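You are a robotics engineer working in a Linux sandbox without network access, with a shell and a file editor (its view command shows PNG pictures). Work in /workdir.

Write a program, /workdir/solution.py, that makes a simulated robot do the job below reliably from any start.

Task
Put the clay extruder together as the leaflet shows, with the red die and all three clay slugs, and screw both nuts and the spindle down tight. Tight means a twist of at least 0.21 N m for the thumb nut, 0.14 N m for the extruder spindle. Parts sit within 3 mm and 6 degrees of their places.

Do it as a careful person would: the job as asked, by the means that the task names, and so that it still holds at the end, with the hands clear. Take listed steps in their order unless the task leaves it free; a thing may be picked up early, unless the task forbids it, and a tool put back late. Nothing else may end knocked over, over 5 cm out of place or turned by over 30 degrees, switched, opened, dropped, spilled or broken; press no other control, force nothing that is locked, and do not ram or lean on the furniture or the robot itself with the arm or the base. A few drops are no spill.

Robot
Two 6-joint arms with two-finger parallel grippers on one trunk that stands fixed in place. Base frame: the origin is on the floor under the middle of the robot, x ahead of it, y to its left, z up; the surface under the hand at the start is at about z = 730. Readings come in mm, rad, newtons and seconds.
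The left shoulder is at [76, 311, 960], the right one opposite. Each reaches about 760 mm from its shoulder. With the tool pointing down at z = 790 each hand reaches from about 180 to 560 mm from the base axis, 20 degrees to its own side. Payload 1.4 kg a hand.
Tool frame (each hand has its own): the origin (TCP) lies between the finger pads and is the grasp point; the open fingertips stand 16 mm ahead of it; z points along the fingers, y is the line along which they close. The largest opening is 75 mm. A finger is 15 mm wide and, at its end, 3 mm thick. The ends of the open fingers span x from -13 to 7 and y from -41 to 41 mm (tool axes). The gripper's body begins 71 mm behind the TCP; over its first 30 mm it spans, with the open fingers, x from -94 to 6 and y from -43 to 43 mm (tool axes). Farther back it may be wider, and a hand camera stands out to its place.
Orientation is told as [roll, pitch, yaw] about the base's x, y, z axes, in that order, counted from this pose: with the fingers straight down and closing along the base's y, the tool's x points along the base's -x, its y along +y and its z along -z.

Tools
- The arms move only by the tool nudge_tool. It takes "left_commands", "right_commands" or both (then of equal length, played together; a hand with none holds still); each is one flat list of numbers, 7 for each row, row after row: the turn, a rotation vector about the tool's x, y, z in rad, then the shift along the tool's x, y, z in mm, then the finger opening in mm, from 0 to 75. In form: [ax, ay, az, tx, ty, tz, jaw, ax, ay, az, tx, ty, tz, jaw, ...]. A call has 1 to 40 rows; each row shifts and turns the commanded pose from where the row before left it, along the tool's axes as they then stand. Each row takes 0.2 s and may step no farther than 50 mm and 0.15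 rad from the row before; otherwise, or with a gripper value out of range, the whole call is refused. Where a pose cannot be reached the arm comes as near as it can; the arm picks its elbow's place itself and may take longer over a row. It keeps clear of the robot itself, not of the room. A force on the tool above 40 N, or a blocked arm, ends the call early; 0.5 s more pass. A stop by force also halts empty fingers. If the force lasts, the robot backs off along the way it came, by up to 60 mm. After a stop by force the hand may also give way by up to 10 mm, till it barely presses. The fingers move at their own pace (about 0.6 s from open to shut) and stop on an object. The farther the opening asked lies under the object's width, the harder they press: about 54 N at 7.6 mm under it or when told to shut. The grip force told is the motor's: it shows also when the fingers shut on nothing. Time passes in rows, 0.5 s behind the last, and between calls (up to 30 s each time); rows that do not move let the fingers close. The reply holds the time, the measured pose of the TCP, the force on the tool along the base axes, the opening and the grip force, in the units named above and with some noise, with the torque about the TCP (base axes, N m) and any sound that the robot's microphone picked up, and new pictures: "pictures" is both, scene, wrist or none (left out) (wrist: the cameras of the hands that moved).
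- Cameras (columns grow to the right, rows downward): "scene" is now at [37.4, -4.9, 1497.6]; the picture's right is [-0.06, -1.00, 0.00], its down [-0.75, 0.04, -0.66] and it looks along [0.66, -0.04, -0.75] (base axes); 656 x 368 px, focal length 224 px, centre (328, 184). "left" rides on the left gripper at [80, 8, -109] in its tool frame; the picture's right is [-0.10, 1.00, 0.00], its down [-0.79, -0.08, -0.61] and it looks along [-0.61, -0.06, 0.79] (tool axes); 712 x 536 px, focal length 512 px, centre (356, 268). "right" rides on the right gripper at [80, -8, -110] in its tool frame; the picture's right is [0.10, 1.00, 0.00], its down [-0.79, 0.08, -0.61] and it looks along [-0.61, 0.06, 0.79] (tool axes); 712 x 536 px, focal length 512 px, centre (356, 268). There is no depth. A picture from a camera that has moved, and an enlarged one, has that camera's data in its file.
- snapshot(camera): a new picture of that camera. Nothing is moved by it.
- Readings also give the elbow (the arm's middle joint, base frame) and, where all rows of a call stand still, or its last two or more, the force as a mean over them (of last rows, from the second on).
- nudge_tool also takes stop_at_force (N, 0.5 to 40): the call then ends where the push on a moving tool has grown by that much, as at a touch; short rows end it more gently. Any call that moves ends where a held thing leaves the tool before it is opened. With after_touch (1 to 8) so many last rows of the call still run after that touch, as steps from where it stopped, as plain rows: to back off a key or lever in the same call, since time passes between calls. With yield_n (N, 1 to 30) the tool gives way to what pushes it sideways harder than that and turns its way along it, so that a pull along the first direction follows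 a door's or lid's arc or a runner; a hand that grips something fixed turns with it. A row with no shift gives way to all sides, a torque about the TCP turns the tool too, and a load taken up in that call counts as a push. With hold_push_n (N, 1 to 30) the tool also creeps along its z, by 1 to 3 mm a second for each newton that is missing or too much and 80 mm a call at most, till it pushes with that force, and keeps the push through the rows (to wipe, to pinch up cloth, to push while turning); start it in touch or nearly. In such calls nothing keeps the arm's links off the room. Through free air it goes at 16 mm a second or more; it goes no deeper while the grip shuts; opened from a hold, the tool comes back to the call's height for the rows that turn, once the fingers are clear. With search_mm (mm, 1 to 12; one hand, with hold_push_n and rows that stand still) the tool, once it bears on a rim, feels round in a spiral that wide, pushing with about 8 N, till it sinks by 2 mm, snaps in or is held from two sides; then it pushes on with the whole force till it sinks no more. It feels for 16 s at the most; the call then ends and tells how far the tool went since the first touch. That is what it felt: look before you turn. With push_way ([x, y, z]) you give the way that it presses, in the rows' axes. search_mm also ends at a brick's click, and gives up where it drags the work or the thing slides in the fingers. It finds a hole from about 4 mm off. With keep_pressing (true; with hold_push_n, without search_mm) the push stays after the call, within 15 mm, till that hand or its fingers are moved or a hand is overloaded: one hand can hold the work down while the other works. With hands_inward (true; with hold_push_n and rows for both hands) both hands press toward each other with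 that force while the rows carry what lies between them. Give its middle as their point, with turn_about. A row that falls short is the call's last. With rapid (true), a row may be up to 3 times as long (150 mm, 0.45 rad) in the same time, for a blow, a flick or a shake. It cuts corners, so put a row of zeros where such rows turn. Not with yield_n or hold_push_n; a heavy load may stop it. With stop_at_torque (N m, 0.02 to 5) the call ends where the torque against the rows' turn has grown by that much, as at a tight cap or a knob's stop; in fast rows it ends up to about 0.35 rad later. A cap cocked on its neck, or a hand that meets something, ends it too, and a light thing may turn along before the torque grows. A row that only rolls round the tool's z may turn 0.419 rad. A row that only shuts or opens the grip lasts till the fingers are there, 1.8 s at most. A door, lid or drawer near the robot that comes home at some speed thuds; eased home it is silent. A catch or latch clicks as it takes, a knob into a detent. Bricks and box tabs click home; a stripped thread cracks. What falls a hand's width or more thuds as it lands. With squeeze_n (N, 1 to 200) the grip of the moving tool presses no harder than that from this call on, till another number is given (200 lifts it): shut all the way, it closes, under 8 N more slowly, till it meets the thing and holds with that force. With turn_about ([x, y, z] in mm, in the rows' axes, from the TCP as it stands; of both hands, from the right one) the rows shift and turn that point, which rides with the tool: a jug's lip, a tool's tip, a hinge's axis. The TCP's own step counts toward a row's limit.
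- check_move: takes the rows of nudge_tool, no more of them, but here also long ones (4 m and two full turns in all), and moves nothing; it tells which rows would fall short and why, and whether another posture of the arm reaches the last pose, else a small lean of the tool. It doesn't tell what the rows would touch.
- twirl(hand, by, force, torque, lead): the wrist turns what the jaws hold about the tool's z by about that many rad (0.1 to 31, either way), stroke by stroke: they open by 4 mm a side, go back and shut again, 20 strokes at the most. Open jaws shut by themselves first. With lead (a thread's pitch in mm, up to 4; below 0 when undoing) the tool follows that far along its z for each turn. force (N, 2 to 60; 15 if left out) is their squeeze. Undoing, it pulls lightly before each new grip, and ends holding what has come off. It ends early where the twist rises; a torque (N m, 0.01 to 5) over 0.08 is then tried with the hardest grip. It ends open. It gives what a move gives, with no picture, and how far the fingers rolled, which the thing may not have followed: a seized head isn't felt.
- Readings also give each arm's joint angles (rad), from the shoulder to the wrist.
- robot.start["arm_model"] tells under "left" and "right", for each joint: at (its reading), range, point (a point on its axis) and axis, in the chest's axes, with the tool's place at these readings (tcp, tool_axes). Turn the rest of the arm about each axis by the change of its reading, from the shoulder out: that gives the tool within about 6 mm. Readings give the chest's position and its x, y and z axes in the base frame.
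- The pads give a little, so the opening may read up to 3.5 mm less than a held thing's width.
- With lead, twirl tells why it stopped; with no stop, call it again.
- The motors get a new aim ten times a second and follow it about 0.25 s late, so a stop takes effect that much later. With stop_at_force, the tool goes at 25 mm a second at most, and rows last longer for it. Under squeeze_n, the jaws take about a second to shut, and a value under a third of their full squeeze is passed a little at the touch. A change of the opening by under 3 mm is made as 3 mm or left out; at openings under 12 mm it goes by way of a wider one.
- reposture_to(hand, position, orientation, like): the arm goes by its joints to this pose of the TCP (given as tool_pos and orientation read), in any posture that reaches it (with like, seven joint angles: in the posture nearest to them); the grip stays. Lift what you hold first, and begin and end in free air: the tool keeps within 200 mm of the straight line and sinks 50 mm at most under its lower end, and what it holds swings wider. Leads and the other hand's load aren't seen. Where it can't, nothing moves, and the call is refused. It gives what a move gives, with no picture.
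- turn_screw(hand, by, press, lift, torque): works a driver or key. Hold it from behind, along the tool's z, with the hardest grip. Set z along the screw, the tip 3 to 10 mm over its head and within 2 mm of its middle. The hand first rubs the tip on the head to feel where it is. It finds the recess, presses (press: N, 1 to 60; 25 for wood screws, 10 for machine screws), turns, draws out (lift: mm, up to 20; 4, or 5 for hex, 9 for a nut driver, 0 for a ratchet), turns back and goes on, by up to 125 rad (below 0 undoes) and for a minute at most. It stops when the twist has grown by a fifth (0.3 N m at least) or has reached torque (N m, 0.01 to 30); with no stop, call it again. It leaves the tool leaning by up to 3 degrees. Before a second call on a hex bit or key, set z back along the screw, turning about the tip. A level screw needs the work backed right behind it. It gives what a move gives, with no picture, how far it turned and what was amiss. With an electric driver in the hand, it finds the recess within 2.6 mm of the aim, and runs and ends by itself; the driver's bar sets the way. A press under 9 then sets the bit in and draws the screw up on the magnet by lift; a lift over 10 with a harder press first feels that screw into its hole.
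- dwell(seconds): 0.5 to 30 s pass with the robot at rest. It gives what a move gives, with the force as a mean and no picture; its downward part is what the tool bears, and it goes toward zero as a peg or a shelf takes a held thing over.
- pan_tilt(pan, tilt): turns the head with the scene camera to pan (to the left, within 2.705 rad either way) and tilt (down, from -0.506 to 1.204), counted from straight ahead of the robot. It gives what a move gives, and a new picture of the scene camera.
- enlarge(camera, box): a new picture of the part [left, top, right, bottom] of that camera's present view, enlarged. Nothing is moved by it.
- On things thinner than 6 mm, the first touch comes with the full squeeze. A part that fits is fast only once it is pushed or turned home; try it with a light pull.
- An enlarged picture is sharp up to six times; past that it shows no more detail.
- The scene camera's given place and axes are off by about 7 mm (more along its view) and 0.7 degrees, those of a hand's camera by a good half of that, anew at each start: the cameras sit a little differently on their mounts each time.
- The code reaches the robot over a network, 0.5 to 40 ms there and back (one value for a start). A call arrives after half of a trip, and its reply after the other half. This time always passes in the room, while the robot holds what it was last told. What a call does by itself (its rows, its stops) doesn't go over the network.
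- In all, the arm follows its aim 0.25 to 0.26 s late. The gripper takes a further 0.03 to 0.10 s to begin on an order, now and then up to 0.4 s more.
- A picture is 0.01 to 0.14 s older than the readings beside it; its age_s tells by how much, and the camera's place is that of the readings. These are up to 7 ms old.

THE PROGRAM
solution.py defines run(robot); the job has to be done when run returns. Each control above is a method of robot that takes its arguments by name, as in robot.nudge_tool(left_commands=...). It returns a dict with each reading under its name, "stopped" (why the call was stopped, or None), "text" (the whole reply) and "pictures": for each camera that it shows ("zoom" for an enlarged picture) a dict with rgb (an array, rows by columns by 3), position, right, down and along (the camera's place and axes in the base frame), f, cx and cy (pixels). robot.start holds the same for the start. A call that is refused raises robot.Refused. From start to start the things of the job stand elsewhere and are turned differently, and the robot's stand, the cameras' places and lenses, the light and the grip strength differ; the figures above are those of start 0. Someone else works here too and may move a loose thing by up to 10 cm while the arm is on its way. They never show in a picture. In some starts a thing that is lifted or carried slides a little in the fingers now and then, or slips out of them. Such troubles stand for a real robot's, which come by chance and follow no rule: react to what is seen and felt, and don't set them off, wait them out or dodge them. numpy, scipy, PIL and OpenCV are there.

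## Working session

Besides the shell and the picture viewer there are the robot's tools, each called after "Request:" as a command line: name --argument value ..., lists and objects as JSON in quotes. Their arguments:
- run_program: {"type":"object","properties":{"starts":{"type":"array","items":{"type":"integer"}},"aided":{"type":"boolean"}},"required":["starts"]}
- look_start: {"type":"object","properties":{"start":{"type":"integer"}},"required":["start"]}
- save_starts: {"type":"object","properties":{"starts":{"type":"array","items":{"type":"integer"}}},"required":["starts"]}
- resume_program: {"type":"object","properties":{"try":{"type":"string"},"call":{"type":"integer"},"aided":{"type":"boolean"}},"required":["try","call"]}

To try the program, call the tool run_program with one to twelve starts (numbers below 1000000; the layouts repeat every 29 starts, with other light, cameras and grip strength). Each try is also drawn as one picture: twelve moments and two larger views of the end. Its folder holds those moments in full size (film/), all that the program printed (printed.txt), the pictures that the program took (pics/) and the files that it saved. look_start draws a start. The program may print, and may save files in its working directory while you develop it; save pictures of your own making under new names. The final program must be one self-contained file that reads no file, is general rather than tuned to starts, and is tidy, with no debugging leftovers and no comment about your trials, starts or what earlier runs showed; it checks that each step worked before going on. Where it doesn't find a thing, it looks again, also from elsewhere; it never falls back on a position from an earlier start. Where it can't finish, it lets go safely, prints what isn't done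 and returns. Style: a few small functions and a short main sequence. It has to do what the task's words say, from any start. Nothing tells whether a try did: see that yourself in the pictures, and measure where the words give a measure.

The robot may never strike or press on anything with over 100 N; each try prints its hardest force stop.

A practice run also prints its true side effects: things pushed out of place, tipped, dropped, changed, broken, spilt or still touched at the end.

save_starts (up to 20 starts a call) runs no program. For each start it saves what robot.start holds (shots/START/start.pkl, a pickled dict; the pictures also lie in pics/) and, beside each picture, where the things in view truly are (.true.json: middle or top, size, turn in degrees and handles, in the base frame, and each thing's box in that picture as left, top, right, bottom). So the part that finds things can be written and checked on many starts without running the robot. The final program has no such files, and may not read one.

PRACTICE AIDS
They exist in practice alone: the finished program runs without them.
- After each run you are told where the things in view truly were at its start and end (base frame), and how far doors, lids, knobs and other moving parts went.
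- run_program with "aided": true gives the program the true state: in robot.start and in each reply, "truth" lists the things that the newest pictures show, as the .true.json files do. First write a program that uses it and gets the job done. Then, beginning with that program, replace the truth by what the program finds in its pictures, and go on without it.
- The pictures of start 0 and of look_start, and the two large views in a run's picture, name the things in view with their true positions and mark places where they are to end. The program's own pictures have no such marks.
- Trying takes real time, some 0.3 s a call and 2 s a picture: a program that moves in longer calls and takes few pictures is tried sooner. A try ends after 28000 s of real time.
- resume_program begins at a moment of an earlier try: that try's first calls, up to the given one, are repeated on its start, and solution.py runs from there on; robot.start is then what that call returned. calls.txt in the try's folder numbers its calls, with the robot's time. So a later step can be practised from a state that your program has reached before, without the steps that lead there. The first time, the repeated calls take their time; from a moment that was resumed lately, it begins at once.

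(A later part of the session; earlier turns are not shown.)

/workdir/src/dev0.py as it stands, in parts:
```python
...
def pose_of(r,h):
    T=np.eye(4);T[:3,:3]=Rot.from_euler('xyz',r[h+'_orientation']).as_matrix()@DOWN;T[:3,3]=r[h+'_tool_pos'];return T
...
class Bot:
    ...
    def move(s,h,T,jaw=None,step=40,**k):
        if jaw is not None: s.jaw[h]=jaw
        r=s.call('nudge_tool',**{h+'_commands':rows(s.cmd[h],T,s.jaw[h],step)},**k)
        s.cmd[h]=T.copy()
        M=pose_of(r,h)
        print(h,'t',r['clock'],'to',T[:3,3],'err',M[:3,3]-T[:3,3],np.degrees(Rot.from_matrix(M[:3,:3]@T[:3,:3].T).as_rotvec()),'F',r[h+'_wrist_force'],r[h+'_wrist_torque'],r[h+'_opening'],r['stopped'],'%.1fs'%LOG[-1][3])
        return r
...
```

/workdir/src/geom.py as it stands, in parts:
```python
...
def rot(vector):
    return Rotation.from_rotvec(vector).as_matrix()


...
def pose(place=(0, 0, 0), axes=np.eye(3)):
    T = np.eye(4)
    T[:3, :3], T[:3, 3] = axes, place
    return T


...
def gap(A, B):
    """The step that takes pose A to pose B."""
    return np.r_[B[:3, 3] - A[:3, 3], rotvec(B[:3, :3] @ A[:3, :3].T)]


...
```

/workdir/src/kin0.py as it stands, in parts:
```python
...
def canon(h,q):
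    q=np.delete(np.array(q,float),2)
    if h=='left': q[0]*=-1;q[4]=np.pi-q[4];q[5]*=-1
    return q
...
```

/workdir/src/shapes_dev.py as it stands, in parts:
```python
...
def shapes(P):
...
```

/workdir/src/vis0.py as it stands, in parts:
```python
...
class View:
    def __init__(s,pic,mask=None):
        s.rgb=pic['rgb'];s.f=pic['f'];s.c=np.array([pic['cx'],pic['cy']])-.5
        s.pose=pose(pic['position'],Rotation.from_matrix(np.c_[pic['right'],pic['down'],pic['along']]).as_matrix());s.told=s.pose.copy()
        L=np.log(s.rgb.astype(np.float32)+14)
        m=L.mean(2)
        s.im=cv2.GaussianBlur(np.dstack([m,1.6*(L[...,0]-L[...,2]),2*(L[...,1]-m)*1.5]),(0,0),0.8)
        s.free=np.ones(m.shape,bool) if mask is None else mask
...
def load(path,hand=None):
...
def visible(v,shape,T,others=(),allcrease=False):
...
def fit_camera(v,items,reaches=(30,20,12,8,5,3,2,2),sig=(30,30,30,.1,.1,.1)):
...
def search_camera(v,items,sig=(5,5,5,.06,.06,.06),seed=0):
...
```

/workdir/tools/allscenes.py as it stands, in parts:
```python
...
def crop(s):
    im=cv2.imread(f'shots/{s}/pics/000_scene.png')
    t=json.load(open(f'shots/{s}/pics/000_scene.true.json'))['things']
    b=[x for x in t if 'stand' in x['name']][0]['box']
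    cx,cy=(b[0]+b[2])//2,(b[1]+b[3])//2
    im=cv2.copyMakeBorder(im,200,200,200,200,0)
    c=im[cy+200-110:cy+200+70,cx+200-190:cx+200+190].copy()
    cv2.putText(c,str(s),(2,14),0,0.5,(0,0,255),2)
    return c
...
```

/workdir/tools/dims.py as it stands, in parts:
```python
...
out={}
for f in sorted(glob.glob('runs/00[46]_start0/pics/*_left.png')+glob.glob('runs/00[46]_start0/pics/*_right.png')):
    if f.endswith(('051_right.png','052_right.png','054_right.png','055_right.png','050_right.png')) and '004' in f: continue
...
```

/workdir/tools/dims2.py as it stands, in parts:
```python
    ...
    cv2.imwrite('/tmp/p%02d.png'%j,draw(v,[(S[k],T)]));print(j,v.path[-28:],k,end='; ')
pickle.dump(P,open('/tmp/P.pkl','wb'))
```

View /tmp/m.png

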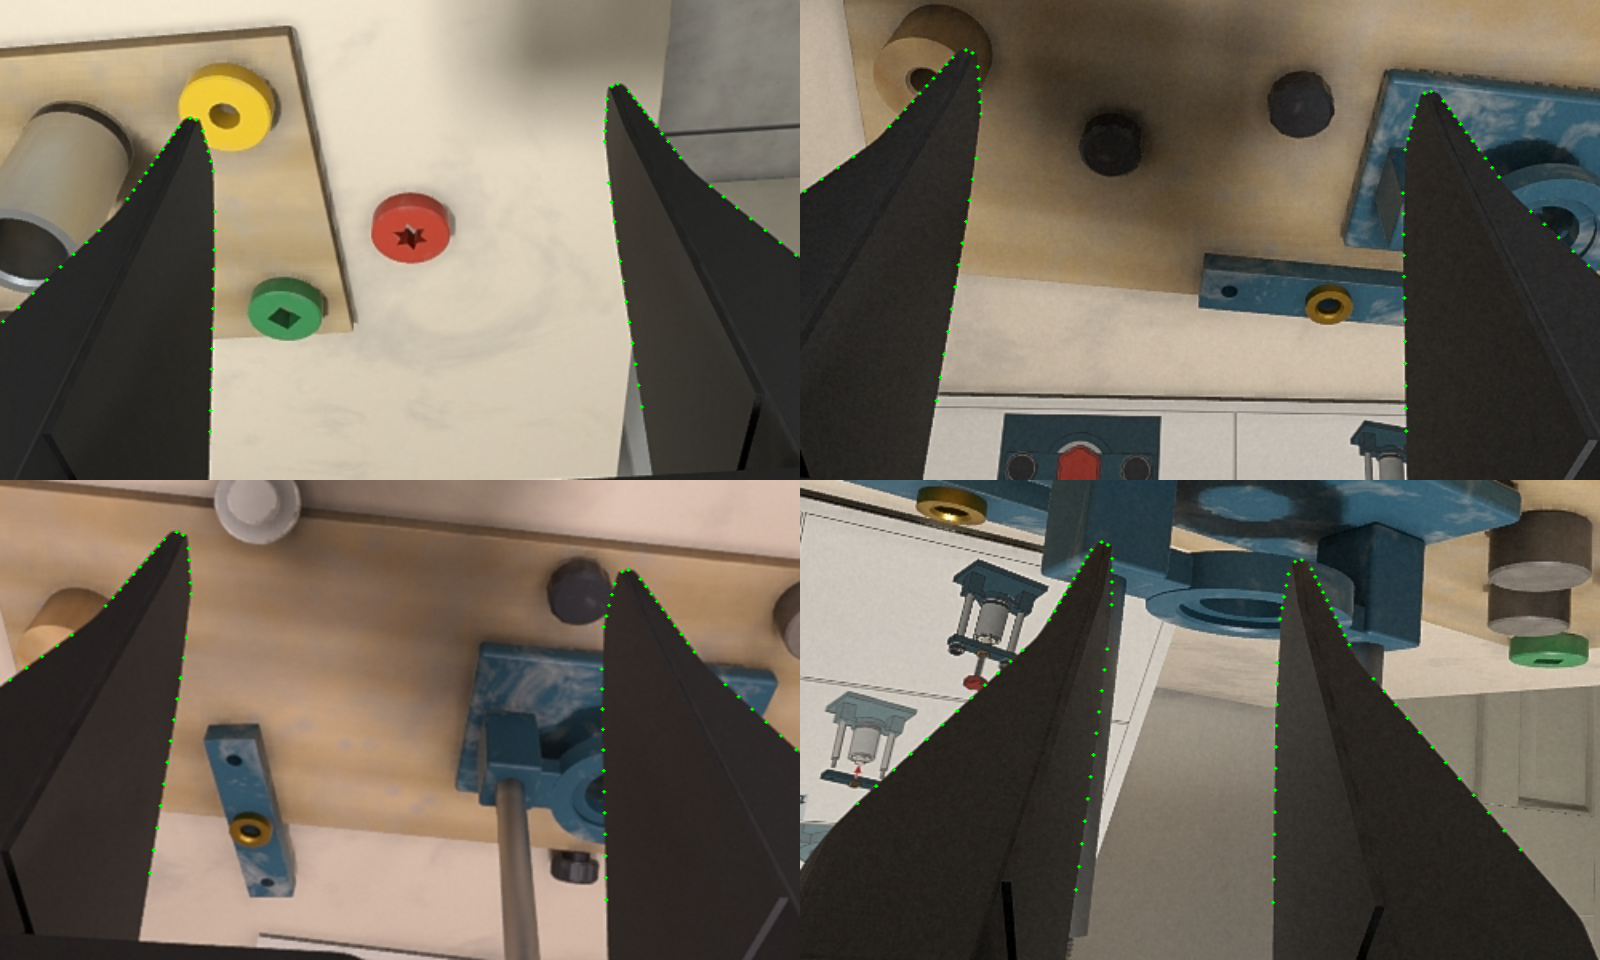

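Request:
run_program --starts '[0,7,10,14,22,28]' --aided true

```text
start 0: the program ran to its end; ended at 72 s after 45 calls; force stops 0; side effects: none; picture: runs/007_start0/film.png
truly, at the start (base frame, mm): extruder stand middle [470.0, 65.0, 834.0], turned -90.0 degrees; extruder die middle [495.0, 441.0, 737.0], turned -55.0 degrees; extruder barrel middle [414.0, 272.0, 784.0], turned -76.0 degrees; clay slug middle [437.0, 181.0, 753.0], turned 84.0 degrees; clay slug middle [559.0, 174.0, 753.0], turned -71.0 degrees; clay slug middle [487.0, 249.0, 753.0], turned -36.0 degrees; extruder piston middle [346.0, -147.0, 748.0], turned -51.0 degrees; extruder yoke middle [561.0, -13.0, 752.0], turned 90.0 degrees; thumb nut middle [439.0, -51.0, 751.0], turned -133.0 degrees; thumb nut middle [473.0, -139.0, 751.0], turned -46.0 degrees; extruder spindle middle [402.0, -273.0, 750.0], turned 97.0 degrees; extruder die middle [394.0, 358.0, 749.0], turned -90.0 degrees; extruder board middle [470.0, 65.0, 753.0], turned -90.0 degrees; extruder die middle [546.0, 358.0, 749.0], turned -90.0 degrees
truly, at the end (base frame, mm): extruder stand middle [470.0, 65.0, 834.0], turned -90.0 degrees; extruder die middle [495.0, 441.0, 737.0], turned -55.0 degrees; extruder barrel middle [414.0, 272.0, 784.0], turned -76.0 degrees; clay slug middle [437.0, 181.0, 753.0], turned 84.0 degrees; clay slug middle [559.0, 174.0, 753.0], turned -71.0 degrees; clay slug middle [487.0, 249.0, 753.0], turned -36.0 degrees; extruder piston middle [346.0, -147.0, 748.0], turned -51.0 degrees; extruder yoke middle [561.0, -13.0, 752.0], turned 90.0 degrees; thumb nut middle [439.0, -51.0, 751.0], turned -133.0 degrees; thumb nut middle [473.0, -139.0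, 751.0], turned -46.0 degrees; extruder spindle middle [402.0, -273.0, 750.0], turned 97.0 degrees; extruder die middle [394.0, 358.0, 749.0], turned -90.0 degrees; extruder board middle [470.0, 65.0, 753.0], turned -90.0 degrees; extruder die middle [546.0, 358.0, 749.0], turned -90.0 degrees
248.56 -28.21 900.83] err [  10.24 -161.99   14.37] [ -4.66  19.65 -34.69] F [-1.5, -0.2, -0.2] [-0.02, -0.02, -0.01] 75.0 None 2.8s
right t 48.8 to [345.95 -36.29 974.72] err [   6.65 -218.71  -17.32] [ -5.21  19.69 -34.69] F [-0.3, 0.3, 0.1] [-0.05, -0.02, -0.03] 75.0 None 2.0s
right t 49.9 to [266.93 -91.81 945.59] err [ -12.83 -162.59   16.21] [ -5.35  19.23 -35.03] F [0.4, 0.7, -0.3] [0.0, -0.02, 0.01] 75.0 None 1.9s
right t 51.5 to [ 360.66 -241.48  912.69] err [-127.76 -191.12   19.81] [ -5.1   19.54 -34.56] F [0.1, 1.3, -0.9] [-0.03, -0.01, -0.02] 75.0 None 2.3s
right t 53.0 to [ 488.06 -136.1   896.15] err [-107.06 -279.8   -35.65] [ -5.18  19.41 -34.93] F [-0.8, 1.1, 0.3] [-0.01, 0.0, 0.04] 75.0 None 2.1s
right t 54.3 to [ 466.67 -125.79  985.98] err [ -66.97 -271.71  -36.48] [ -5.35  19.48 -34.85] F [-0.9, -0.3, -1.2] [0.01, -0.02, 0.03] 75.0 None 1.9s
right t 57.5 to [338.19 102.82 963.96] err [  81.01 -239.62  -40.96] [ -5.06  19.5  -34.51] F [-0.4, -0.1, -0.6] [-0.02, 0.03, 0.0] 75.0 None 4.0s
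right t 60.0 to [ 294.42 -191.7   944.79] err [ -75.22 -161.     29.41] [ -5.11  19.77 -34.87] F [0.1, 0.8, -0.6] [-0.01, -0.01, 0.02] 75.0 None 3.0s
right t 61.3 to [ 293.95 -133.42  875.67] err [ -68.45 -168.98   20.63] [ -5.09  19.61 -34.63] F [0.3, -0.4, 0.0] [0.02, 0.03, 0.01] 75.0 None 1.7s
right t 63.1 to [ 302.87  -17.91 1013.13] err [  34.33 -201.49  -15.63] [ -4.    18.36 -33.6 ] F [-1.1, -0.2, -0.3] [0.01, 0.02, 0.02] 75.0 None 2.6s
right t 64.8 to [ 265.19 -125.41  917.3 ] err [ -42.39 -160.89   16.9 ] [ -4.47  18.51 -33.76] F [0.8, 0.4, 0.7] [-0.02, -0.02, -0.02] 75.0 None 2.5s
right t 66.3 to [366.44  -8.91 964.3 ] err [   9.36 -237.19  -30.9 ] [ -4.22  18.5  -33.97] F [-1.2, 0.0, -0.2] [0.04, 0.02, 0.01] 75.0 None 2.3s
right t 67.2 to [367.09  -5.81 914.92] err [  -3.79 -235.49  -29.52] [ -4.56  18.63 -33.64] F [1.1, -0.3, 0.5] [0.01, 0.04, 0.01] 75.0 None 1.9s
right t 68.8 to [333.47 -31.68 986.94] err [  13.23 -214.82  -19.44] [ -4.19  18.15 -33.74] F [-0.2, 0.0, -0.3] [-0.01, -0.03, 0.04] 75.0 None 2.2s
right t 69.9 to [321.16 -70.72 886.89] err [ -36.86 -199.38   -5.49] [ -4.36  18.49 -33.76] F [1.8, 0.3, -0.3] [0.0, 0.02, -0.03] 75.0 None 1.7s
right t 71.7 to [246.55  71.25 980.05] err [  86.15 -183.85  -13.75] [ -4.22  18.18 -33.55] F [-1.7, -0.3, -0.2] [0.01, 0.01, 0.02] 75.0 None 2.3s
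right t 72.4 to [246.55  71.25 980.05] err [  86.25 -183.85  -13.75] [ -4.22  18.18 -33.55] F [-1.7, -0.6, -0.2] [0.02, -0.02, 0.03] 75.0 None 0.7s

start 7: the program ran to its end; ended at 79 s after 45 calls; force stops 0; side effects: none; picture: runs/007_start7/film.png
truly, at the start (base frame, mm): extruder stand middle [420.0, 115.0, 834.0], turned -90.0 degrees; extruder die middle [420.0, 408.0, 749.0], turned -90.0 degrees; extruder barrel middle [385.0, 326.0, 784.0], turned -90.0 degrees; clay slug middle [500.0, 344.0, 753.0], turned 153.0 degrees; clay slug middle [526.0, 210.0, 753.0], turned -12.0 degrees; clay slug middle [422.0, 242.0, 753.0], turned -27.0 degrees; extruder piston middle [539.0, 111.0, 750.0], turned -3.0 degrees; extruder yoke middle [526.0, -85.0, 752.0], turned -41.0 degrees; thumb nut middle [422.0, -20.0, 751.0], turned 90.0 degrees; thumb nut middle [299.0, -77.0, 744.0], turned -69.0 degrees; extruder spindle middle [440.0, -263.0, 745.0], turned -66.0 degrees; extruder board middle [420.0, 115.0, 753.0], turned -90.0 degrees; extruder die middle [344.0, 408.0, 749.0], turned -90.0 degrees; extruder die middle [496.0, 408.0, 749.0], turned -90.0 degrees
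truly, at the end (base frame, mm): extruder stand middle [420.0, 115.0, 834.0], turned -90.0 degrees; extruder die middle [420.0, 408.0, 749.0], turned -90.0 degrees; extruder barrel middle [385.0, 326.0, 784.0], turned -90.0 degrees; clay slug middle [500.0, 344.0, 753.0], turned 153.0 degrees; clay slug middle [526.0, 210.0, 753.0], turned -12.0 degrees; clay slug middle [422.0, 242.0, 753.0], turned -27.0 degrees; extruder piston middle [539.0, 111.0, 750.0], turned -3.0 degrees; extruder yoke middle [526.0, -85.0, 752.0], turned -41.0 degrees; thumb nut middle [422.0, -20.0, 751.0], turned 90.0 degrees; thumb nut middle [299.0, -77.0, 744.0], turned -69.0 degrees; extruder spindle middle [440.0, -263.0, 745.0], turned -66.0 degrees; extruder die middle [344.0, 408.0, 749.0], turned -90.0 degrees; extruder board middle [420.0, 115.0, 753.0], turned -90.0 degrees; extruder die middle [496.0, 408.0, 749.0], turned -90.0 degrees; leaflet middle [712.0, -2.0, 863.0], turned -91.0 degrees
75.0 None 2.1s
right t 48.3 to [266.93 -91.81 945.59] err [-0.53 -0.89  1.01] [-0.14 -0.17  0.  ] F [1.5, 0.6, 0.4] [0.02, 0.0, 0.03] 75.0 None 2.1s
right t 50.1 to [ 488.06 -136.1   896.15] err [-0.96 -0.    0.75] [-0.21  0.06 -0.19] F [-1.7, -0.4, -0.2] [-0.01, 0.0, -0.05] 75.0 None 3.1s
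right t 51.4 to [ 466.67 -125.79  985.98] err [-1.17  0.19  0.62] [-0.05  0.15  0.11] F [2.8, 0.7, 1.4] [0.03, 0.03, 0.01] 75.0 None 2.4s
right t 54.2 to [338.19 102.82 963.96] err [-0.99 -0.82 -1.76] [-0.23  0.15 -0.01] F [-1.4, -2.6, -1.7] [0.02, -0.03, 0.0] 75.0 None 3.7s
right t 56.6 to [ 293.95 -133.42  875.67] err [ 0.35 -0.38  0.63] [ 0.12  0.08 -0.29] F [1.9, 0.0, -0.3] [-0.01, 0.01, 0.01] 75.0 None 3.8s
right t 58.3 to [ 302.87  -17.91 1013.13] err [-0.27 -2.29  0.37] [ 0.22 -0.1   0.19] F [0.6, 0.3, -1.1] [0.0, 0.02, 0.02] 75.0 None 3.0s
right t 59.8 to [ 265.19 -125.41  917.3 ] err [-0.39 -0.99  1.6 ] [-0.37  0.02 -0.25] F [1.5, 0.8, 1.0] [0.03, -0.01, 0.03] 75.0 None 2.4s
right t 61.3 to [366.44  -8.91 964.3 ] err [ 1.66  1.71 -0.3 ] [ 0.14 -0.4  -0.24] F [-0.8, -0.6, -0.6] [0.03, -0.05, -0.05] 75.0 None 2.2s
right t 62.2 to [367.09  -5.81 914.92] err [ 1.21 -0.29 -1.42] [-0.51 -0.12 -0.37] F [1.1, 0.7, -0.3] [-0.03, -0.01, 0.0] 75.0 None 1.7s
right t 64.0 to [333.47 -31.68 986.94] err [-0.57 -1.52 -0.04] [ 0.09 -0.05  0.02] F [-0.9, -1.3, -0.1] [-0.01, -0.01, 0.02] 75.0 None 2.6s
right t 65.1 to [321.16 -70.72 886.89] err [ 0.54 -2.38  1.41] [-0.26 -0.49 -0.23] F [0.9, 0.0, 1.0] [-0.01, 0.02, -0.02] 75.0 None 2.1s
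right t 66.8 to [246.55  71.25 980.05] err [ 0.15 -0.65  0.15] [0.08 0.08 0.09] F [-0.7, -1.6, -0.8] [-0.01, -0.01, 0.05] 75.0 None 3.2s
right t 69.2 to [492.31 -39.66 914.45] err [ 1.59 -1.84  2.25] [-0.27 -0.21 -0.2 ] F [2.2, 1.4, 0.5] [-0.03, 0.02, 0.01] 75.0 None 2.7s
right t 71.3 to [ 223.3   -36.39 1008.99] err [ 2.   -0.91 -2.49] [-0.11 -0.22  0.16] F [1.3, 0.6, 0.9] [0.0, 0.03, 0.04] 75.0 None 2.7s
right t 72.9 to [324.57 -48.03 890.48] err [ 0.43 -1.27  0.12] [-0.24 -0.09 -0.  ] F [-1.4, -0.8, -1.1] [0.01, 0.01, 0.02] 75.0 None 2.3s
right t 75.9 to [234.21  88.35 943.  ] err [ 0.99 -0.05 -0.1 ] [-0.06 -0.32  0.09] F [-0.3, -1.5, -0.7] [-0.02, -0.02, 0.04] 75.0 None 3.6s
right t 78.6 to [ 321.89 -117.06  960.39] err [0.11 0.26 0.41] [-0.32 -0.1  -0.29] F [2.1, 1.9, 0.1] [-0.01, 0.05, 0.01] 75.0 None 2.7s
right t 79.4 to [ 321.89 -117.06  980.  ] err [-1.59  0.46 -0.4 ] [-0.3   0.01 -0.11] F [0.6, 1.0, 0.1] [0.03, 0.01, 0.01] 75.0 None 0.9s

start 10: the program crashed; ended at 0 s after 1 calls; force stops 0; side effects: none; picture: runs/007_start10/film.png
truly, at the start (base frame, mm): extruder stand middle [470.0, 15.0, 834.0], turned -90.0 degrees; extruder die middle [430.0, 374.0, 737.0], turned 86.0 degrees; extruder barrel middle [450.0, 224.0, 784.0], turned -84.0 degrees; clay slug middle [568.0, 138.0, 753.0], turned -56.0 degrees; clay slug middle [456.0, 144.0, 753.0], turned -107.0 degrees; clay slug middle [540.0, 208.0, 753.0], turned 59.0 degrees; extruder piston middle [374.0, 25.0, 753.0], turned -96.0 degrees; extruder yoke middle [573.0, -191.0, 752.0], turned 138.0 degrees; thumb nut middle [402.0, -114.0, 751.0], turned -70.0 degrees; thumb nut middle [348.0, -142.0, 742.0], turned -151.0 degrees; extruder spindle middle [428.0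, -229.0, 757.0], turned 24.0 degrees; extruder die middle [394.0, 308.0, 749.0], turned -90.0 degrees; extruder board middle [470.0, 15.0, 753.0], turned -90.0 degrees; extruder die middle [546.0, 308.0, 749.0], turned -90.0 degrees
truly, at the end (base frame, mm): extruder stand middle [470.0, 15.0, 834.0], turned -90.0 degrees; extruder die middle [430.0, 374.0, 737.0], turned 86.0 degrees; extruder barrel middle [450.0, 224.0, 784.0], turned -84.0 degrees; clay slug middle [568.0, 138.0, 753.0], turned -56.0 degrees; clay slug middle [456.0, 144.0, 753.0], turned -107.0 degrees; clay slug middle [540.0, 208.0, 753.0], turned 59.0 degrees; extruder piston middle [374.0, 25.0, 753.0], turned -96.0 degrees; extruder yoke middle [573.0, -191.0, 752.0], turned 138.0 degrees; thumb nut middle [402.0, -114.0, 751.0], turned -70.0 degrees; thumb nut middle [348.0, -142.0, 742.0], turned -151.0 degrees; extruder spindle middle [428.0, -229.0, 757.0], turned 24.0 degrees; extruder die middle [394.0, 308.0, 749.0], turned -90.0 degrees; extruder board middle [470.0, 15.0, 753.0], turned -90.0 degrees; extruder die middle [546.0, 308.0, 749.0], turned -90.0 degrees
Traceback (most recent call last):
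  File "solution.py", line 83, in run
    for h in park: b.move(h,park[h],pictures='none')
                   ~~~~~~^^^^^^^^^^^^^^^^^^^^^^^^^^^
  File "solution.py", line 28, in move
    r=s.call('nudge_tool',**{h+'_commands':rows(s.cmd[h],T,s.jaw[h],step)},**k)
  File "solution.py", line 22, in call
    t=time.time();r=getattr(s.robot,name)(**k)
                    ~~~~~~~~~~~~~~~~~~~~~^^^^^
Refused: 75.1 is not a number from 0 to 75

start 14: the program ran to its end; ended at 82 s after 45 calls; force stops 0; side effects: none; picture: runs/007_start14/film.png
truly, at the start (base frame, mm): extruder stand middle [420.0, -85.0, 834.0], turned -90.0 degrees; extruder die middle [432.0, 291.0, 737.0], turned -74.0 degrees; extruder barrel middle [385.0, 126.0, 784.0], turned -90.0 degrees; clay slug middle [542.0, 26.0, 748.0], turned 113.0 degrees; clay slug middle [473.0, 53.0, 753.0], turned -116.0 degrees; clay slug middle [335.0, 9.0, 753.0], turned -3.0 degrees; extruder piston middle [521.0, -68.0, 753.0], turned 17.0 degrees; extruder yoke middle [536.0, -307.0, 751.0], turned -35.0 degrees; thumb nut middle [541.0, -150.0, 744.0], turned 74.0 degrees; thumb nut middle [294.0, -83.0, 745.0], turned -90.0 degrees; extruder spindle middle [295.0, -342.0, 751.0], turned 169.0 degrees; extruder die middle [344.0, 208.0, 749.0], turned -90.0 degrees; extruder board middle [420.0, -85.0, 753.0], turned -90.0 degrees; extruder die middle [496.0, 208.0, 749.0], turned -90.0 degrees; leaflet middle [740.0, -178.0, 863.0], turned -91.0 degrees
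truly, at the end (base frame, mm): extruder stand middle [420.0, -85.0, 834.0], turned -90.0 degrees; extruder die middle [432.0, 291.0, 737.0], turned -74.0 degrees; extruder barrel middle [385.0, 126.0, 784.0], turned -90.0 degrees; clay slug middle [542.0, 26.0, 748.0], turned 113.0 degrees; clay slug middle [473.0, 53.0, 753.0], turned -116.0 degrees; clay slug middle [335.0, 9.0, 753.0], turned -3.0 degrees; extruder piston middle [521.0, -68.0, 753.0], turned 17.0 degrees; extruder yoke middle [536.0, -307.0, 751.0], turned -35.0 degrees; thumb nut middle [541.0, -150.0, 744.0], turned 74.0 degrees; thumb nut middle [294.0, -83.0, 745.0], turned -90.0 degrees; extruder spindle middle [295.0, -342.0, 751.0], turned 169.0 degrees; extruder board middle [420.0, -85.0, 753.0], turned -90.0 degrees; extruder die middle [344.0, 208.0, 749.0], turned -90.0 degrees; extruder die middle [496.0, 208.0, 749.0], turned -90.0 degrees
 t 46.4 to [266.93 -91.81 945.59] err [ 0.87 -0.09 -0.79] [-0.32  0.06 -0.1 ] F [-0.3, 1.2, 0.3] [-0.01, -0.01, 0.01] 75.0 None 2.2s
right t 48.8 to [ 360.66 -241.48  912.69] err [ 0.24 -0.52 -1.59] [-0.04  0.08 -0.2 ] F [0.0, -0.4, -0.1] [-0.03, -0.06, -0.02] 75.0 None 3.7s
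right t 50.1 to [ 280.26 -318.8   908.06] err [ 0.34 -0.4   0.34] [-0.05 -0.18  0.29] F [1.2, 0.7, 0.0] [-0.02, -0.04, 0.0] 75.0 None 2.1s
right t 51.6 to [ 367.7  -346.39  921.4 ] err [-1.    0.99  0.4 ] [-0.37  0.41  0.19] F [1.2, 0.6, 0.5] [-0.02, -0.01, -0.01] 75.0 None 2.6s
right t 53.4 to [ 294.42 -191.7   944.79] err [0.08 1.6  0.11] [ 0.02 -0.06  0.36] F [2.0, -0.1, 0.0] [-0.01, 0.02, 0.04] 75.0 None 3.3s
right t 54.5 to [ 293.95 -133.42  875.67] err [-1.95  3.02  3.53] [-0.12  0.06  0.12] F [0.5, 0.5, 0.3] [0.01, 0.05, 0.02] 75.0 None 2.2s
right t 56.7 to [ 368.32 -310.01  897.54] err [-0.22  0.41  0.16] [0.34 0.12 0.22] F [-1.8, 1.2, -0.2] [0.0, -0.02, -0.02] 75.0 None 3.3s
right t 60.6 to [ 302.87  -17.91 1013.13] err [-0.77 -0.49 -0.23] [-0.05 -0.23  0.28] F [-1.5, -1.5, -0.6] [0.04, -0.02, 0.02] 75.0 None 4.7s
right t 62.7 to [ 265.19 -125.41  917.3 ] err [ 0.11  0.11 -1.2 ] [-0.38 -0.01 -0.05] F [0.3, 1.0, 0.6] [-0.01, 0.05, -0.02] 75.0 None 2.9s
right t 64.6 to [321.16 -70.72 886.89] err [-0.16  1.32  0.61] [-0.07  0.1   0.48] F [-0.1, -1.9, -0.1] [-0.01, -0.05, 0.01] 75.0 None 2.7s
right t 67.7 to [ 376.68 -242.37  998.02] err [ 1.52 -0.73 -0.12] [-0.13 -0.17  0.21] F [-1.2, 0.4, 0.1] [0.02, 0.01, 0.0] 75.0 None 4.2s
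right t 70.9 to [246.55  71.25 980.05] err [-2.75  2.05  1.25] [ 0.36 -0.16  0.47] F [-1.2, -1.1, -1.2] [0.02, 0.01, 0.03] 75.0 None 3.4s
right t 74.0 to [ 373.07 -376.85  871.4 ] err [-1.57  1.45  0.9 ] [-0.21  0.11  0.13] F [-0.9, 1.0, 1.1] [0.04, -0.05, 0.01] 75.0 None 3.6s
right t 76.5 to [ 223.3   -36.39 1008.99] err [-0.5  -4.11 -1.39] [ 0.14 -0.03  0.45] F [-0.8, -1.4, -0.8] [0.02, 0.01, 0.01] 75.0 None 3.5s
right t 77.8 to [324.57 -48.03 890.48] err [-0.67 -1.17  2.52] [ 0.18  0.14 -0.03] F [-0.2, 0.2, 0.6] [-0.02, 0.01, -0.02] 75.0 None 1.8s
right t 79.3 to [ 221.88 -141.56  976.21] err [ 0.92 -1.34  2.89] [ 0.03 -0.11  0.05] F [0.2, 0.5, -1.1] [0.01, -0.02, -0.02] 75.0 None 2.1s
right t 80.9 to [ 288.19 -219.34  902.49] err [ 1.31 -0.56 -1.49] [0.13 0.16 0.27] F [-0.7, 0.0, 0.2] [-0.02, 0.02, -0.02] 75.0 None 2.2s
right t 81.8 to [ 288.19 -219.34  980.  ] err [ 0.81 -1.56 -1.5 ] [0.13 0.16 0.39] F [0.0, 0.4, -1.5] [0.03, 0.0, 0.04] 75.0 None 0.8s

start 22: the program ran to its end; ended at 76 s after 45 calls; force stops 0; side effects: none; picture: runs/007_start22/film.png
truly, at the start (base frame, mm): extruder stand middle [470.0, -35.0, 834.0], turned -90.0 degrees; extruder die middle [514.0, 345.0, 737.0], turned 115.0 degrees; extruder barrel middle [412.0, 181.0, 784.0], turned -1.0 degrees; clay slug middle [561.0, 67.0, 753.0], turned -175.0 degrees; clay slug middle [474.0, 78.0, 753.0], turned -179.0 degrees; clay slug middle [556.0, 180.0, 753.0], turned -168.0 degrees; extruder piston middle [471.0, -280.0, 753.0], turned 167.0 degrees; extruder yoke middle [544.0, -261.0, 752.0], turned -108.0 degrees; thumb nut middle [364.0, -80.0, 751.0], turned -88.0 degrees; thumb nut middle [552.0, -101.0, 751.0], turned 1.0 degrees; extruder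 spindle middle [343.0, -333.0, 745.0], turned 148.0 degrees; extruder die middle [394.0, 258.0, 749.0], turned -90.0 degrees; extruder board middle [470.0, -35.0, 753.0], turned -90.0 degrees; extruder die middle [546.0, 258.0, 749.0], turned -90.0 degrees
truly, at the end (base frame, mm): extruder stand middle [470.0, -35.0, 834.0], turned -90.0 degrees; extruder die middle [514.0, 345.0, 737.0], turned 115.0 degrees; extruder barrel middle [412.0, 181.0, 784.0], turned -1.0 degrees; clay slug middle [561.0, 67.0, 753.0], turned -175.0 degrees; clay slug middle [474.0, 78.0, 753.0], turned -179.0 degrees; clay slug middle [556.0, 180.0, 753.0], turned -168.0 degrees; extruder piston middle [471.0, -280.0, 753.0], turned 167.0 degrees; extruder yoke middle [544.0, -261.0, 752.0], turned -108.0 degrees; thumb nut middle [364.0, -80.0, 751.0], turned -88.0 degrees; thumb nut middle [552.0, -101.0, 751.0], turned 1.0 degrees; extruder spindle middle [343.0, -333.0, 745.0], turned 148.0 degrees; extruder board middle [470.0, -35.0, 753.0], turned -90.0 degrees; extruder die middle [394.0, 258.0, 749.0], turned -90.0 degrees
0 None 2.7s
right t 48.4 to [226.86  55.95 909.75] err [ 0.34 -1.45  1.35] [-0.19  0.02  0.15] F [-0.8, -3.1, -0.9] [0.01, -0.08, 0.03] 75.0 None 2.3s
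right t 50.9 to [ 290.54 -170.13  984.45] err [0.16 0.03 0.45] [-0.15 -0.11 -0.02] F [0.6, -0.1, 1.0] [0.03, -0.02, -0.03] 75.0 None 3.2s
right t 53.2 to [248.56 -28.21 900.83] err [ 0.14 -1.49 -0.93] [-0.22 -0.24  0.22] F [-0.9, -2.1, -1.2] [0.0, 0.06, 0.0] 75.0 None 3.2s
right t 54.5 to [345.95 -36.29 974.72] err [-1.25 -1.31 -0.72] [-0.22  0.41  0.08] F [1.5, 2.4, 0.8] [-0.08, 0.02, 0.06] 75.0 None 1.8s
right t 55.6 to [266.93 -91.81 945.59] err [ 1.37 -0.89  1.11] [-0.35  0.1  -0.46] F [1.0, 0.0, 0.1] [-0.01, -0.01, -0.01] 75.0 None 1.7s
right t 57.6 to [ 360.66 -241.48  912.69] err [-1.36 -1.02 -0.69] [-0.24  0.02 -0.5 ] F [-0.6, -0.5, 0.9] [-0.01, 0.0, 0.02] 75.0 None 2.8s
right t 58.7 to [ 367.7  -346.39  921.4 ] err [ 0.5  -3.21  1.4 ] [-0.27  0.43 -0.15] F [0.2, 0.3, 0.2] [0.0, 0.05, -0.02] 75.0 None 1.8s
right t 60.7 to [ 466.67 -125.79  985.98] err [-0.97  0.69  0.22] [ 0.   -0.06 -0.04] F [-1.8, -1.2, -1.0] [0.03, -0.01, -0.01] 75.0 None 2.8s
right t 62.3 to [ 294.42 -191.7   944.79] err [-0.42  0.6   0.81] [0.07 0.2  0.27] F [1.2, 0.2, 0.2] [-0.02, 0.0, 0.01] 75.0 None 2.0s
right t 63.5 to [ 293.95 -133.42  875.67] err [-1.25  1.32 -0.67] [-0.03 -0.03  0.04] F [0.4, -0.3, 0.7] [0.0, 0.03, 0.01] 75.0 None 1.8s
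right t 65.4 to [ 368.32 -310.01  897.54] err [-1.12  0.41  0.66] [0.   0.3  0.01] F [-1.4, 1.3, 1.1] [0.0, 0.01, -0.02] 75.0 None 2.7s
right t 66.7 to [ 434.8  -317.22 1009.26] err [-1.3  -1.68 -1.16] [-0.37  0.03  0.15] F [-1.4, 1.9, -1.1] [-0.04, -0.02, 0.02] 75.0 None 1.9s
right t 69.5 to [ 302.87  -17.91 1013.13] err [ 0.73  1.01 -0.93] [0.01 0.07 0.14] F [-0.9, -1.4, -1.0] [0.0, -0.03, 0.0] 75.0 None 3.3s
right t 71.2 to [ 265.19 -125.41  917.3 ] err [ 2.01 -0.19 -1.1 ] [-0.32  0.28 -0.48] F [1.0, 0.6, 0.8] [-0.02, 0.02, -0.02] 75.0 None 2.5s
right t 72.7 to [367.09  -5.81 914.92] err [-1.19 -1.99  0.98] [-0.06  0.22  0.32] F [-0.7, -1.4, -0.7] [0.02, 0.03, 0.04] 75.0 None 2.4s
right t 74.0 to [333.47 -31.68 986.94] err [-0.47 -0.42  1.56] [-0.2   0.05  0.31] F [-0.5, -1.5, -0.4] [-0.01, -0.03, -0.01] 75.0 None 2.0s
right t 75.2 to [321.16 -70.72 886.89] err [ 0.04 -0.58  0.41] [ 0.22 -0.12 -0.23] F [1.0, 1.1, 0.4] [0.02, 0.01, 0.01] 75.0 None 1.8s
right t 76.3 to [321.16 -70.72 980.  ] err [ 1.34 -1.58 -2.1 ] [ 0.09  0.03 -0.23] F [-0.8, -0.3, -0.5] [0.02, -0.01, 0.0] 75.0 None 1.0s

start 28: the program crashed; ended at 0 s after 1 calls; force stops 0; side effects: none; picture: runs/007_start28/film.png
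truly, at the start (base frame, mm): extruder stand middle [470.0, -35.0, 834.0], turned -90.0 degrees; extruder die middle [470.0, 258.0, 749.0], turned -90.0 degrees; extruder barrel middle [487.0, 341.0, 772.0], turned 170.0 degrees; clay slug middle [379.0, 126.0, 753.0], turned -106.0 degrees; clay slug middle [573.0, 93.0, 753.0], turned -80.0 degrees; clay slug middle [547.0, 156.0, 753.0], turned 139.0 degrees; extruder piston middle [348.0, 29.0, 749.0], turned 122.0 degrees; extruder yoke middle [543.0, -271.0, 752.0], turned 130.0 degrees; thumb nut middle [367.0, -55.0, 751.0], turned 45.0 degrees; thumb nut middle [371.0, -277.0, 751.0], turned 136.0 degrees; extruder spindle middle [467.0, -466.0, 745.0], turned 65.0 degrees; extruder board middle [470.0, -35.0, 753.0], turned -90.0 degrees; extruder die middle [394.0, 258.0, 749.0], turned -90.0 degrees; extruder die middle [546.0, 258.0, 749.0], turned -90.0 degrees
truly, at the end (base frame, mm): extruder stand middle [470.0, -35.0, 834.0], turned -90.0 degrees; extruder die middle [470.0, 258.0, 749.0], turned -90.0 degrees; extruder barrel middle [487.0, 341.0, 772.0], turned 170.0 degrees; clay slug middle [379.0, 126.0, 753.0], turned -106.0 degrees; clay slug middle [573.0, 93.0, 753.0], turned -80.0 degrees; clay slug middle [547.0, 156.0, 753.0], turned 139.0 degrees; extruder piston middle [348.0, 29.0, 749.0], turned 122.0 degrees; extruder yoke middle [543.0, -271.0, 752.0], turned 130.0 degrees; thumb nut middle [367.0, -55.0, 751.0], turned 45.0 degrees; thumb nut middle [371.0, -277.0, 751.0], turned 136.0 degrees; extruder spindle middle [467.0, -466.0, 745.0], turned 65.0 degrees; extruder board middle [470.0, -35.0, 753.0], turned -90.0 degrees; extruder die middle [394.0, 258.0, 749.0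], turned -90.0 degrees; extruder die middle [546.0, 258.0, 749.0], turned -90.0 degrees
Traceback (most recent call last):
  File "solution.py", line 83, in run
    for h in park: b.move(h,park[h],pictures='none')
                   ~~~~~~^^^^^^^^^^^^^^^^^^^^^^^^^^^
  File "solution.py", line 28, in move
    r=s.call('nudge_tool',**{h+'_commands':rows(s.cmd[h],T,s.jaw[h],step)},**k)
  File "solution.py", line 22, in call
    t=time.time();r=getattr(s.robot,name)(**k)
                    ~~~~~~~~~~~~~~~~~~~~~^^^^^
Refused: 75.1 is not a number from 0 to 75
```

```bash
cd /workdir; ls runs
```

```text
003_start0
004_start0
005_start0
006_start0
007_start0
007_start10
007_start14
007_start22
007_start28
007_start7
```

```bash
cd /workdir; grep -n "right" runs/007_start0/printed.txt | head -4; python3 -c "
import pickle
L=pickle.load(open('runs/007_start0/log.pkl','rb'))
for i in (1,23): print(L[i][0],L[i][2]['stopped'],L[i][2]['text'][:500]); print([k for k in L[i][2]])
"
cat > tools/calib_data.py <<'E'
import sys,glob,pickle,os;sys.path.insert(0,'src')
from vis0 import *;from shapes_dev import *
from dev0 import pose_of
from kin0 import canon
np.set_printoptions(suppress=True,precision=2,linewidth=200)
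P.update(pickle.load(open('/tmp/P.pkl','rb')))
P.update(plate_h=11.85,blk_h=54.5,ring_lo=44,ring_hi=56,seat_z=52,arm_lo=44.7,arm_hi=54.6,sh_z=158.9,top=182.7)
S=shapes(P)
out=[]
for s in map(int,sys.argv[1:]):
    d=f'runs/007_start{s}/'
    tr=json.load(open(f'shots/{s}/pics/000_scene.true.json'))['things']
    items=[]
    for t in tr:
        k=t['name'].split()[-1]
        if k in('stand','board','die','slug','barrel') and t['tilt']==0:
            items.append((S[k],pose(t['centre'][:2]+[t['foot_top_z'][0]],rot(Z*np.radians(t['yaw'])))))
    L=pickle.load(open(d+'log.pkl','rb'))
    files=sorted(glob.glob(d+'pics/*_left.png')+glob.glob(d+'pics/*_right.png'))
    prev={}
    for name,k,r,_ in L:
        h='left' if 'left_commands' in k else 'right'
        if h in r.get('pictures',{}):
            pos=r['pictures'][h]['position']
            f=[f for f in files if np.allclose(json.load(open(f.replace('.png','.json')))['position'],pos,atol=.06)][0]
            v=load(f,h);n=len(visible(v,*items[0])[0])
            if n>250:
                s0=search_camera(v,items);sc=fit_camera(v,items,(5,3,2,2))
                g=gap(v.told,v.pose);print(s,h,n,round(s0,2),round(sc,2),g[:3],np.degrees(g[3:]))
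                out.append(dict(s=s,h=h,q=canon(h,r[h+'_joint angles']),q0=prev.get(h),T=pose_of(r,h),cam=v.pose,told=v.told,sc=sc,f=f,F=r[h+'_wrist_force'],M=r[h+'_wrist_torque']))
        prev={h:canon(h,r[h+'_joint angles']) for h in('left','right')}
pickle.dump(out,open('/tmp/cal_%s.pkl'%sys.argv[1],'wb'))
E
export OMP_NUM_THREADS=1; (python3 tools/calib_data.py 0 7 > /tmp/a.txt &  python3 tools/calib_data.py 14 22 > /tmp/b.txt; wait); head -40 /tmp/b.txt; cp /tmp/P.pkl /tmp/cal_*.pkl tools/
```

```text
2:right t 3.3 to [ 200. -440.  940.] err [-1.2  0.1  0.5] [-0.23  0.17  0.  ] F [0.4, -0.1, -0.3] [0.01, 0.03, 0.05] 75.0 None 2.4s
24:right t 37.5 to [255.39 -74.42 881.95] err [ -33.99 -224.78   35.25] [  1.35  18.47 -20.06] F [0.8, 0.1, 0.4] [0.02, 0.01, 0.01] 75.0 None 2.0s
25:right t 39.9 to [ 463.46 -167.23  927.71] err [-107.46 -263.17  -24.51] [ -5.35  19.29 -34.82] F [-1.5, 1.5, -0.3] [0.0, -0.02, 0.0] 75.0 None 3.5s
26:right t 43.0 to [226.86  55.95 909.75] err [  62.34 -165.55    4.75] [ -4.68  19.4  -34.53] F [-0.9, -0.5, -0.3] [0.03, 0.0, 0.0] 75.0 None 4.4s
nudge_tool None clock: 3.3
left_tool_pos: [199.8, 441.4, 940.8]
left_orientation: [0.001, 0.005, 0.005]
left_wrist_force: [1.2, -0.1, -0.7]
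left_wrist_torque: [0.04, 0.03, 0.01]
left_opening: 75.0
left_finger_force: 0.1
left_joint angles: [-0.653, -0.138, 0.0, 2.11, 1.171, 1.576, -0.648]
left_elbow: [47.1, 289.9, 1220.8]
right_tool_pos: [198.8, -439.9, 940.5]
right_orientation: [-0.004, 0.003, 0.0]
right_wrist_force: [0.4, -0.1, -0.3]
right_wrist_torque: [0.01, 0.03, 0.05]
right_opening: 75.0
right_finger_force
['stopped', 'text', 'clock', 'left_tool_pos', 'left_orientation', 'left_wrist_force', 'left_wrist_torque', 'left_opening', 'left_finger_force', 'left_joint angles', 'left_elbow', 'right_tool_pos', 'right_orientation', 'right_wrist_force', 'right_wrist_torque', 'right_opening', 'right_finger_force', 'right_joint angles', 'right_elbow', "right joints allow a turn about the tool's z of", 'chest position', 'chest axes', 'head pan, tilt', 'truth', 'pictures']
reposture_to None clock: 36.2
left_tool_pos: [200.0, 440.3, 979.9]
left_orientation: [0.007, 0.0, 0.005]
left_wrist_force: [1.6, 0.1, -0.2]
left_wrist_torque: [0.06, 0.03, 0.01]
left_opening: 75.0
left_finger_force: 0.2
left_joint angles: [-0.649, -0.157, 0.0, 1.97, 1.325, 1.576, -0.644]
left_elbow: [43.1, 287.0, 1221.0]
right_tool_pos: [198.8, -440.1, 940.6]
right_orientation: [-0.002, 0.001, -0.002]
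right_wrist_force: [0.3, 0.1, 0.6]
right_wrist_torque: [0.0, 0.04, 0.01]
right_opening: 75.0
right_finger_force: 
['stopped', 'text', 'clock', 'left_tool_pos', 'left_orientation', 'left_wrist_force', 'left_wrist_torque', 'left_opening', 'left_finger_force', 'left_joint angles', 'left_elbow', 'right_tool_pos', 'right_orientation', 'right_wrist_force', 'right_wrist_torque', 'right_opening', 'right_finger_force', 'right_joint angles', 'right_elbow', 'chest position', 'chest axes', 'head pan, tilt', 'truth', 'pictures']
14 left 706 0.63 0.83 [-6.43  2.93 -1.9 ] [ 1.56 -0.33  2.82]
14 left 589 0.52 0.77 [-7.16  7.64  2.42] [1.78 1.96 3.31]
14 left 461 0.67 0.81 [-5.   11.18  1.25] [1.88 1.72 3.28]
14 left 620 0.62 0.75 [-8.21  8.16  0.84] [1.52 3.93 2.46]
14 left 591 0.63 0.81 [-3.26  4.55 -6.12] [1.26 0.12 2.5 ]
14 left 583 0.67 0.83 [-0.04 -0.56 -4.03] [ 2.01 -1.33  2.18]
14 left 427 0.69 0.91 [-1.83 -1.58 -6.82] [ 1.86 -0.19  2.83]
14 left 641 0.52 0.77 [-3.01  0.35  6.97] [2.79 1.42 3.12]
14 left 632 0.52 0.74 [-2.92  1.11  4.27] [2.51 1.42 2.81]
14 left 680 0.64 0.79 [-6.39  3.95  5.87] [1.99 1.68 2.95]
14 left 644 0.66 0.8 [-5.79  5.28  4.63] [1.66 1.14 3.07]
14 left 724 0.65 0.79 [-4.56  2.13 -1.54] [ 1.93 -0.05  2.91]
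14 left 659 0.58 0.81 [-5.76  4.1   6.64] [2.42 2.13 3.13]
14 left 657 0.56 0.82 [-5.2   0.97  4.47] [2.18 0.57 2.92]
14 left 646 0.65 0.77 [-2.87 -0.37  3.67] [ 2.16 -0.79  2.49]
14 left 543 0.57 0.77 [-2.96  1.83  9.05] [3.05 1.28 2.75]
14 left 263 0.68 0.88 [-7.21  2.66  8.11] [1.64 2.12 3.04]
14 left 633 0.62 0.78 [-5.58  6.07  5.69] [2.06 1.32 2.95]
14 left 394 0.57 0.78 [-4.66  5.48  5.33] [2.59 0.46 2.68]
14 left 631 0.62 0.82 [-3.62  5.04  3.72] [2.31 1.75 3.13]
14 right 591 0.61 0.75 [-12.88  -8.93  -8.31] [-3.55 -1.77  5.54]
14 right 641 0.59 0.75 [-9.09 -8.04 -2.63] [-3.03 -0.61  5.67]
14 right 314 0.65 0.87 [-16.23  -1.2   -7.15] [-4.51  0.69  4.95]
14 right 712 0.73 0.87 [-8.71 -9.69 -2.59] [-4.44 -1.11  4.64]
14 right 682 0.62 0.83 [ 6.48 -9.25  2.65] [-2.51 -2.55  4.07]
14 right 543 0.57 0.78 [ 7.87 -6.27  3.86] [-1.65 -0.74  5.56]
14 right 667 0.59 0.79 [ 9.35 -8.    0.1 ] [-1.73 -3.42  4.04]
14 right 706 0.69 0.82 [  2.56 -12.23  -0.99] [-2.43 -2.37  4.81]
14 right 591 0.69 0.81 [  0.14 -13.93  -3.91] [-3.95 -2.76  3.8 ]
14 right 620 0.58 0.7 [12.58 -4.28  3.67] [-0.87 -2.75  4.73]
14 right 740 0.67 0.84 [-15.92  -2.71  -5.01] [-3.16 -1.25  5.51]
14 right 680 0.64 0.83 [ -3.21 -12.63  -1.85] [-3.98 -1.91  4.77]
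14 right 520 0.65 0.82 [-12.3   -9.1   -9.43] [-5.94 -0.42  3.87]
14 right 482 0.69 0.86 [ 8.67 -8.14  0.86] [-1.27 -2.76  4.54]
14 right 395 0.66 0.84 [-13.28  -6.14  -6.32] [-2.85 -2.25  5.6 ]
14 right 633 0.64 0.8 [10.45 -8.42 -3.44] [-1.   -3.89  3.96]
14 right 549 0.72 0.87 [ -7.41 -10.06  -5.12] [-2.94 -2.54  5.18]
14 right 536 0.71 0.86 [ -6.88 -12.08  -3.27] [-5.36 -1.32  4.03]
14 right 652 0.72 0.87 [  0.18 -12.07  -3.81] [-3.6  -3.26  3.83]
14 right 363 0.58 0.73 [ -3.3  -10.65   5.47] [-3.1  -0.18  5.55]
```

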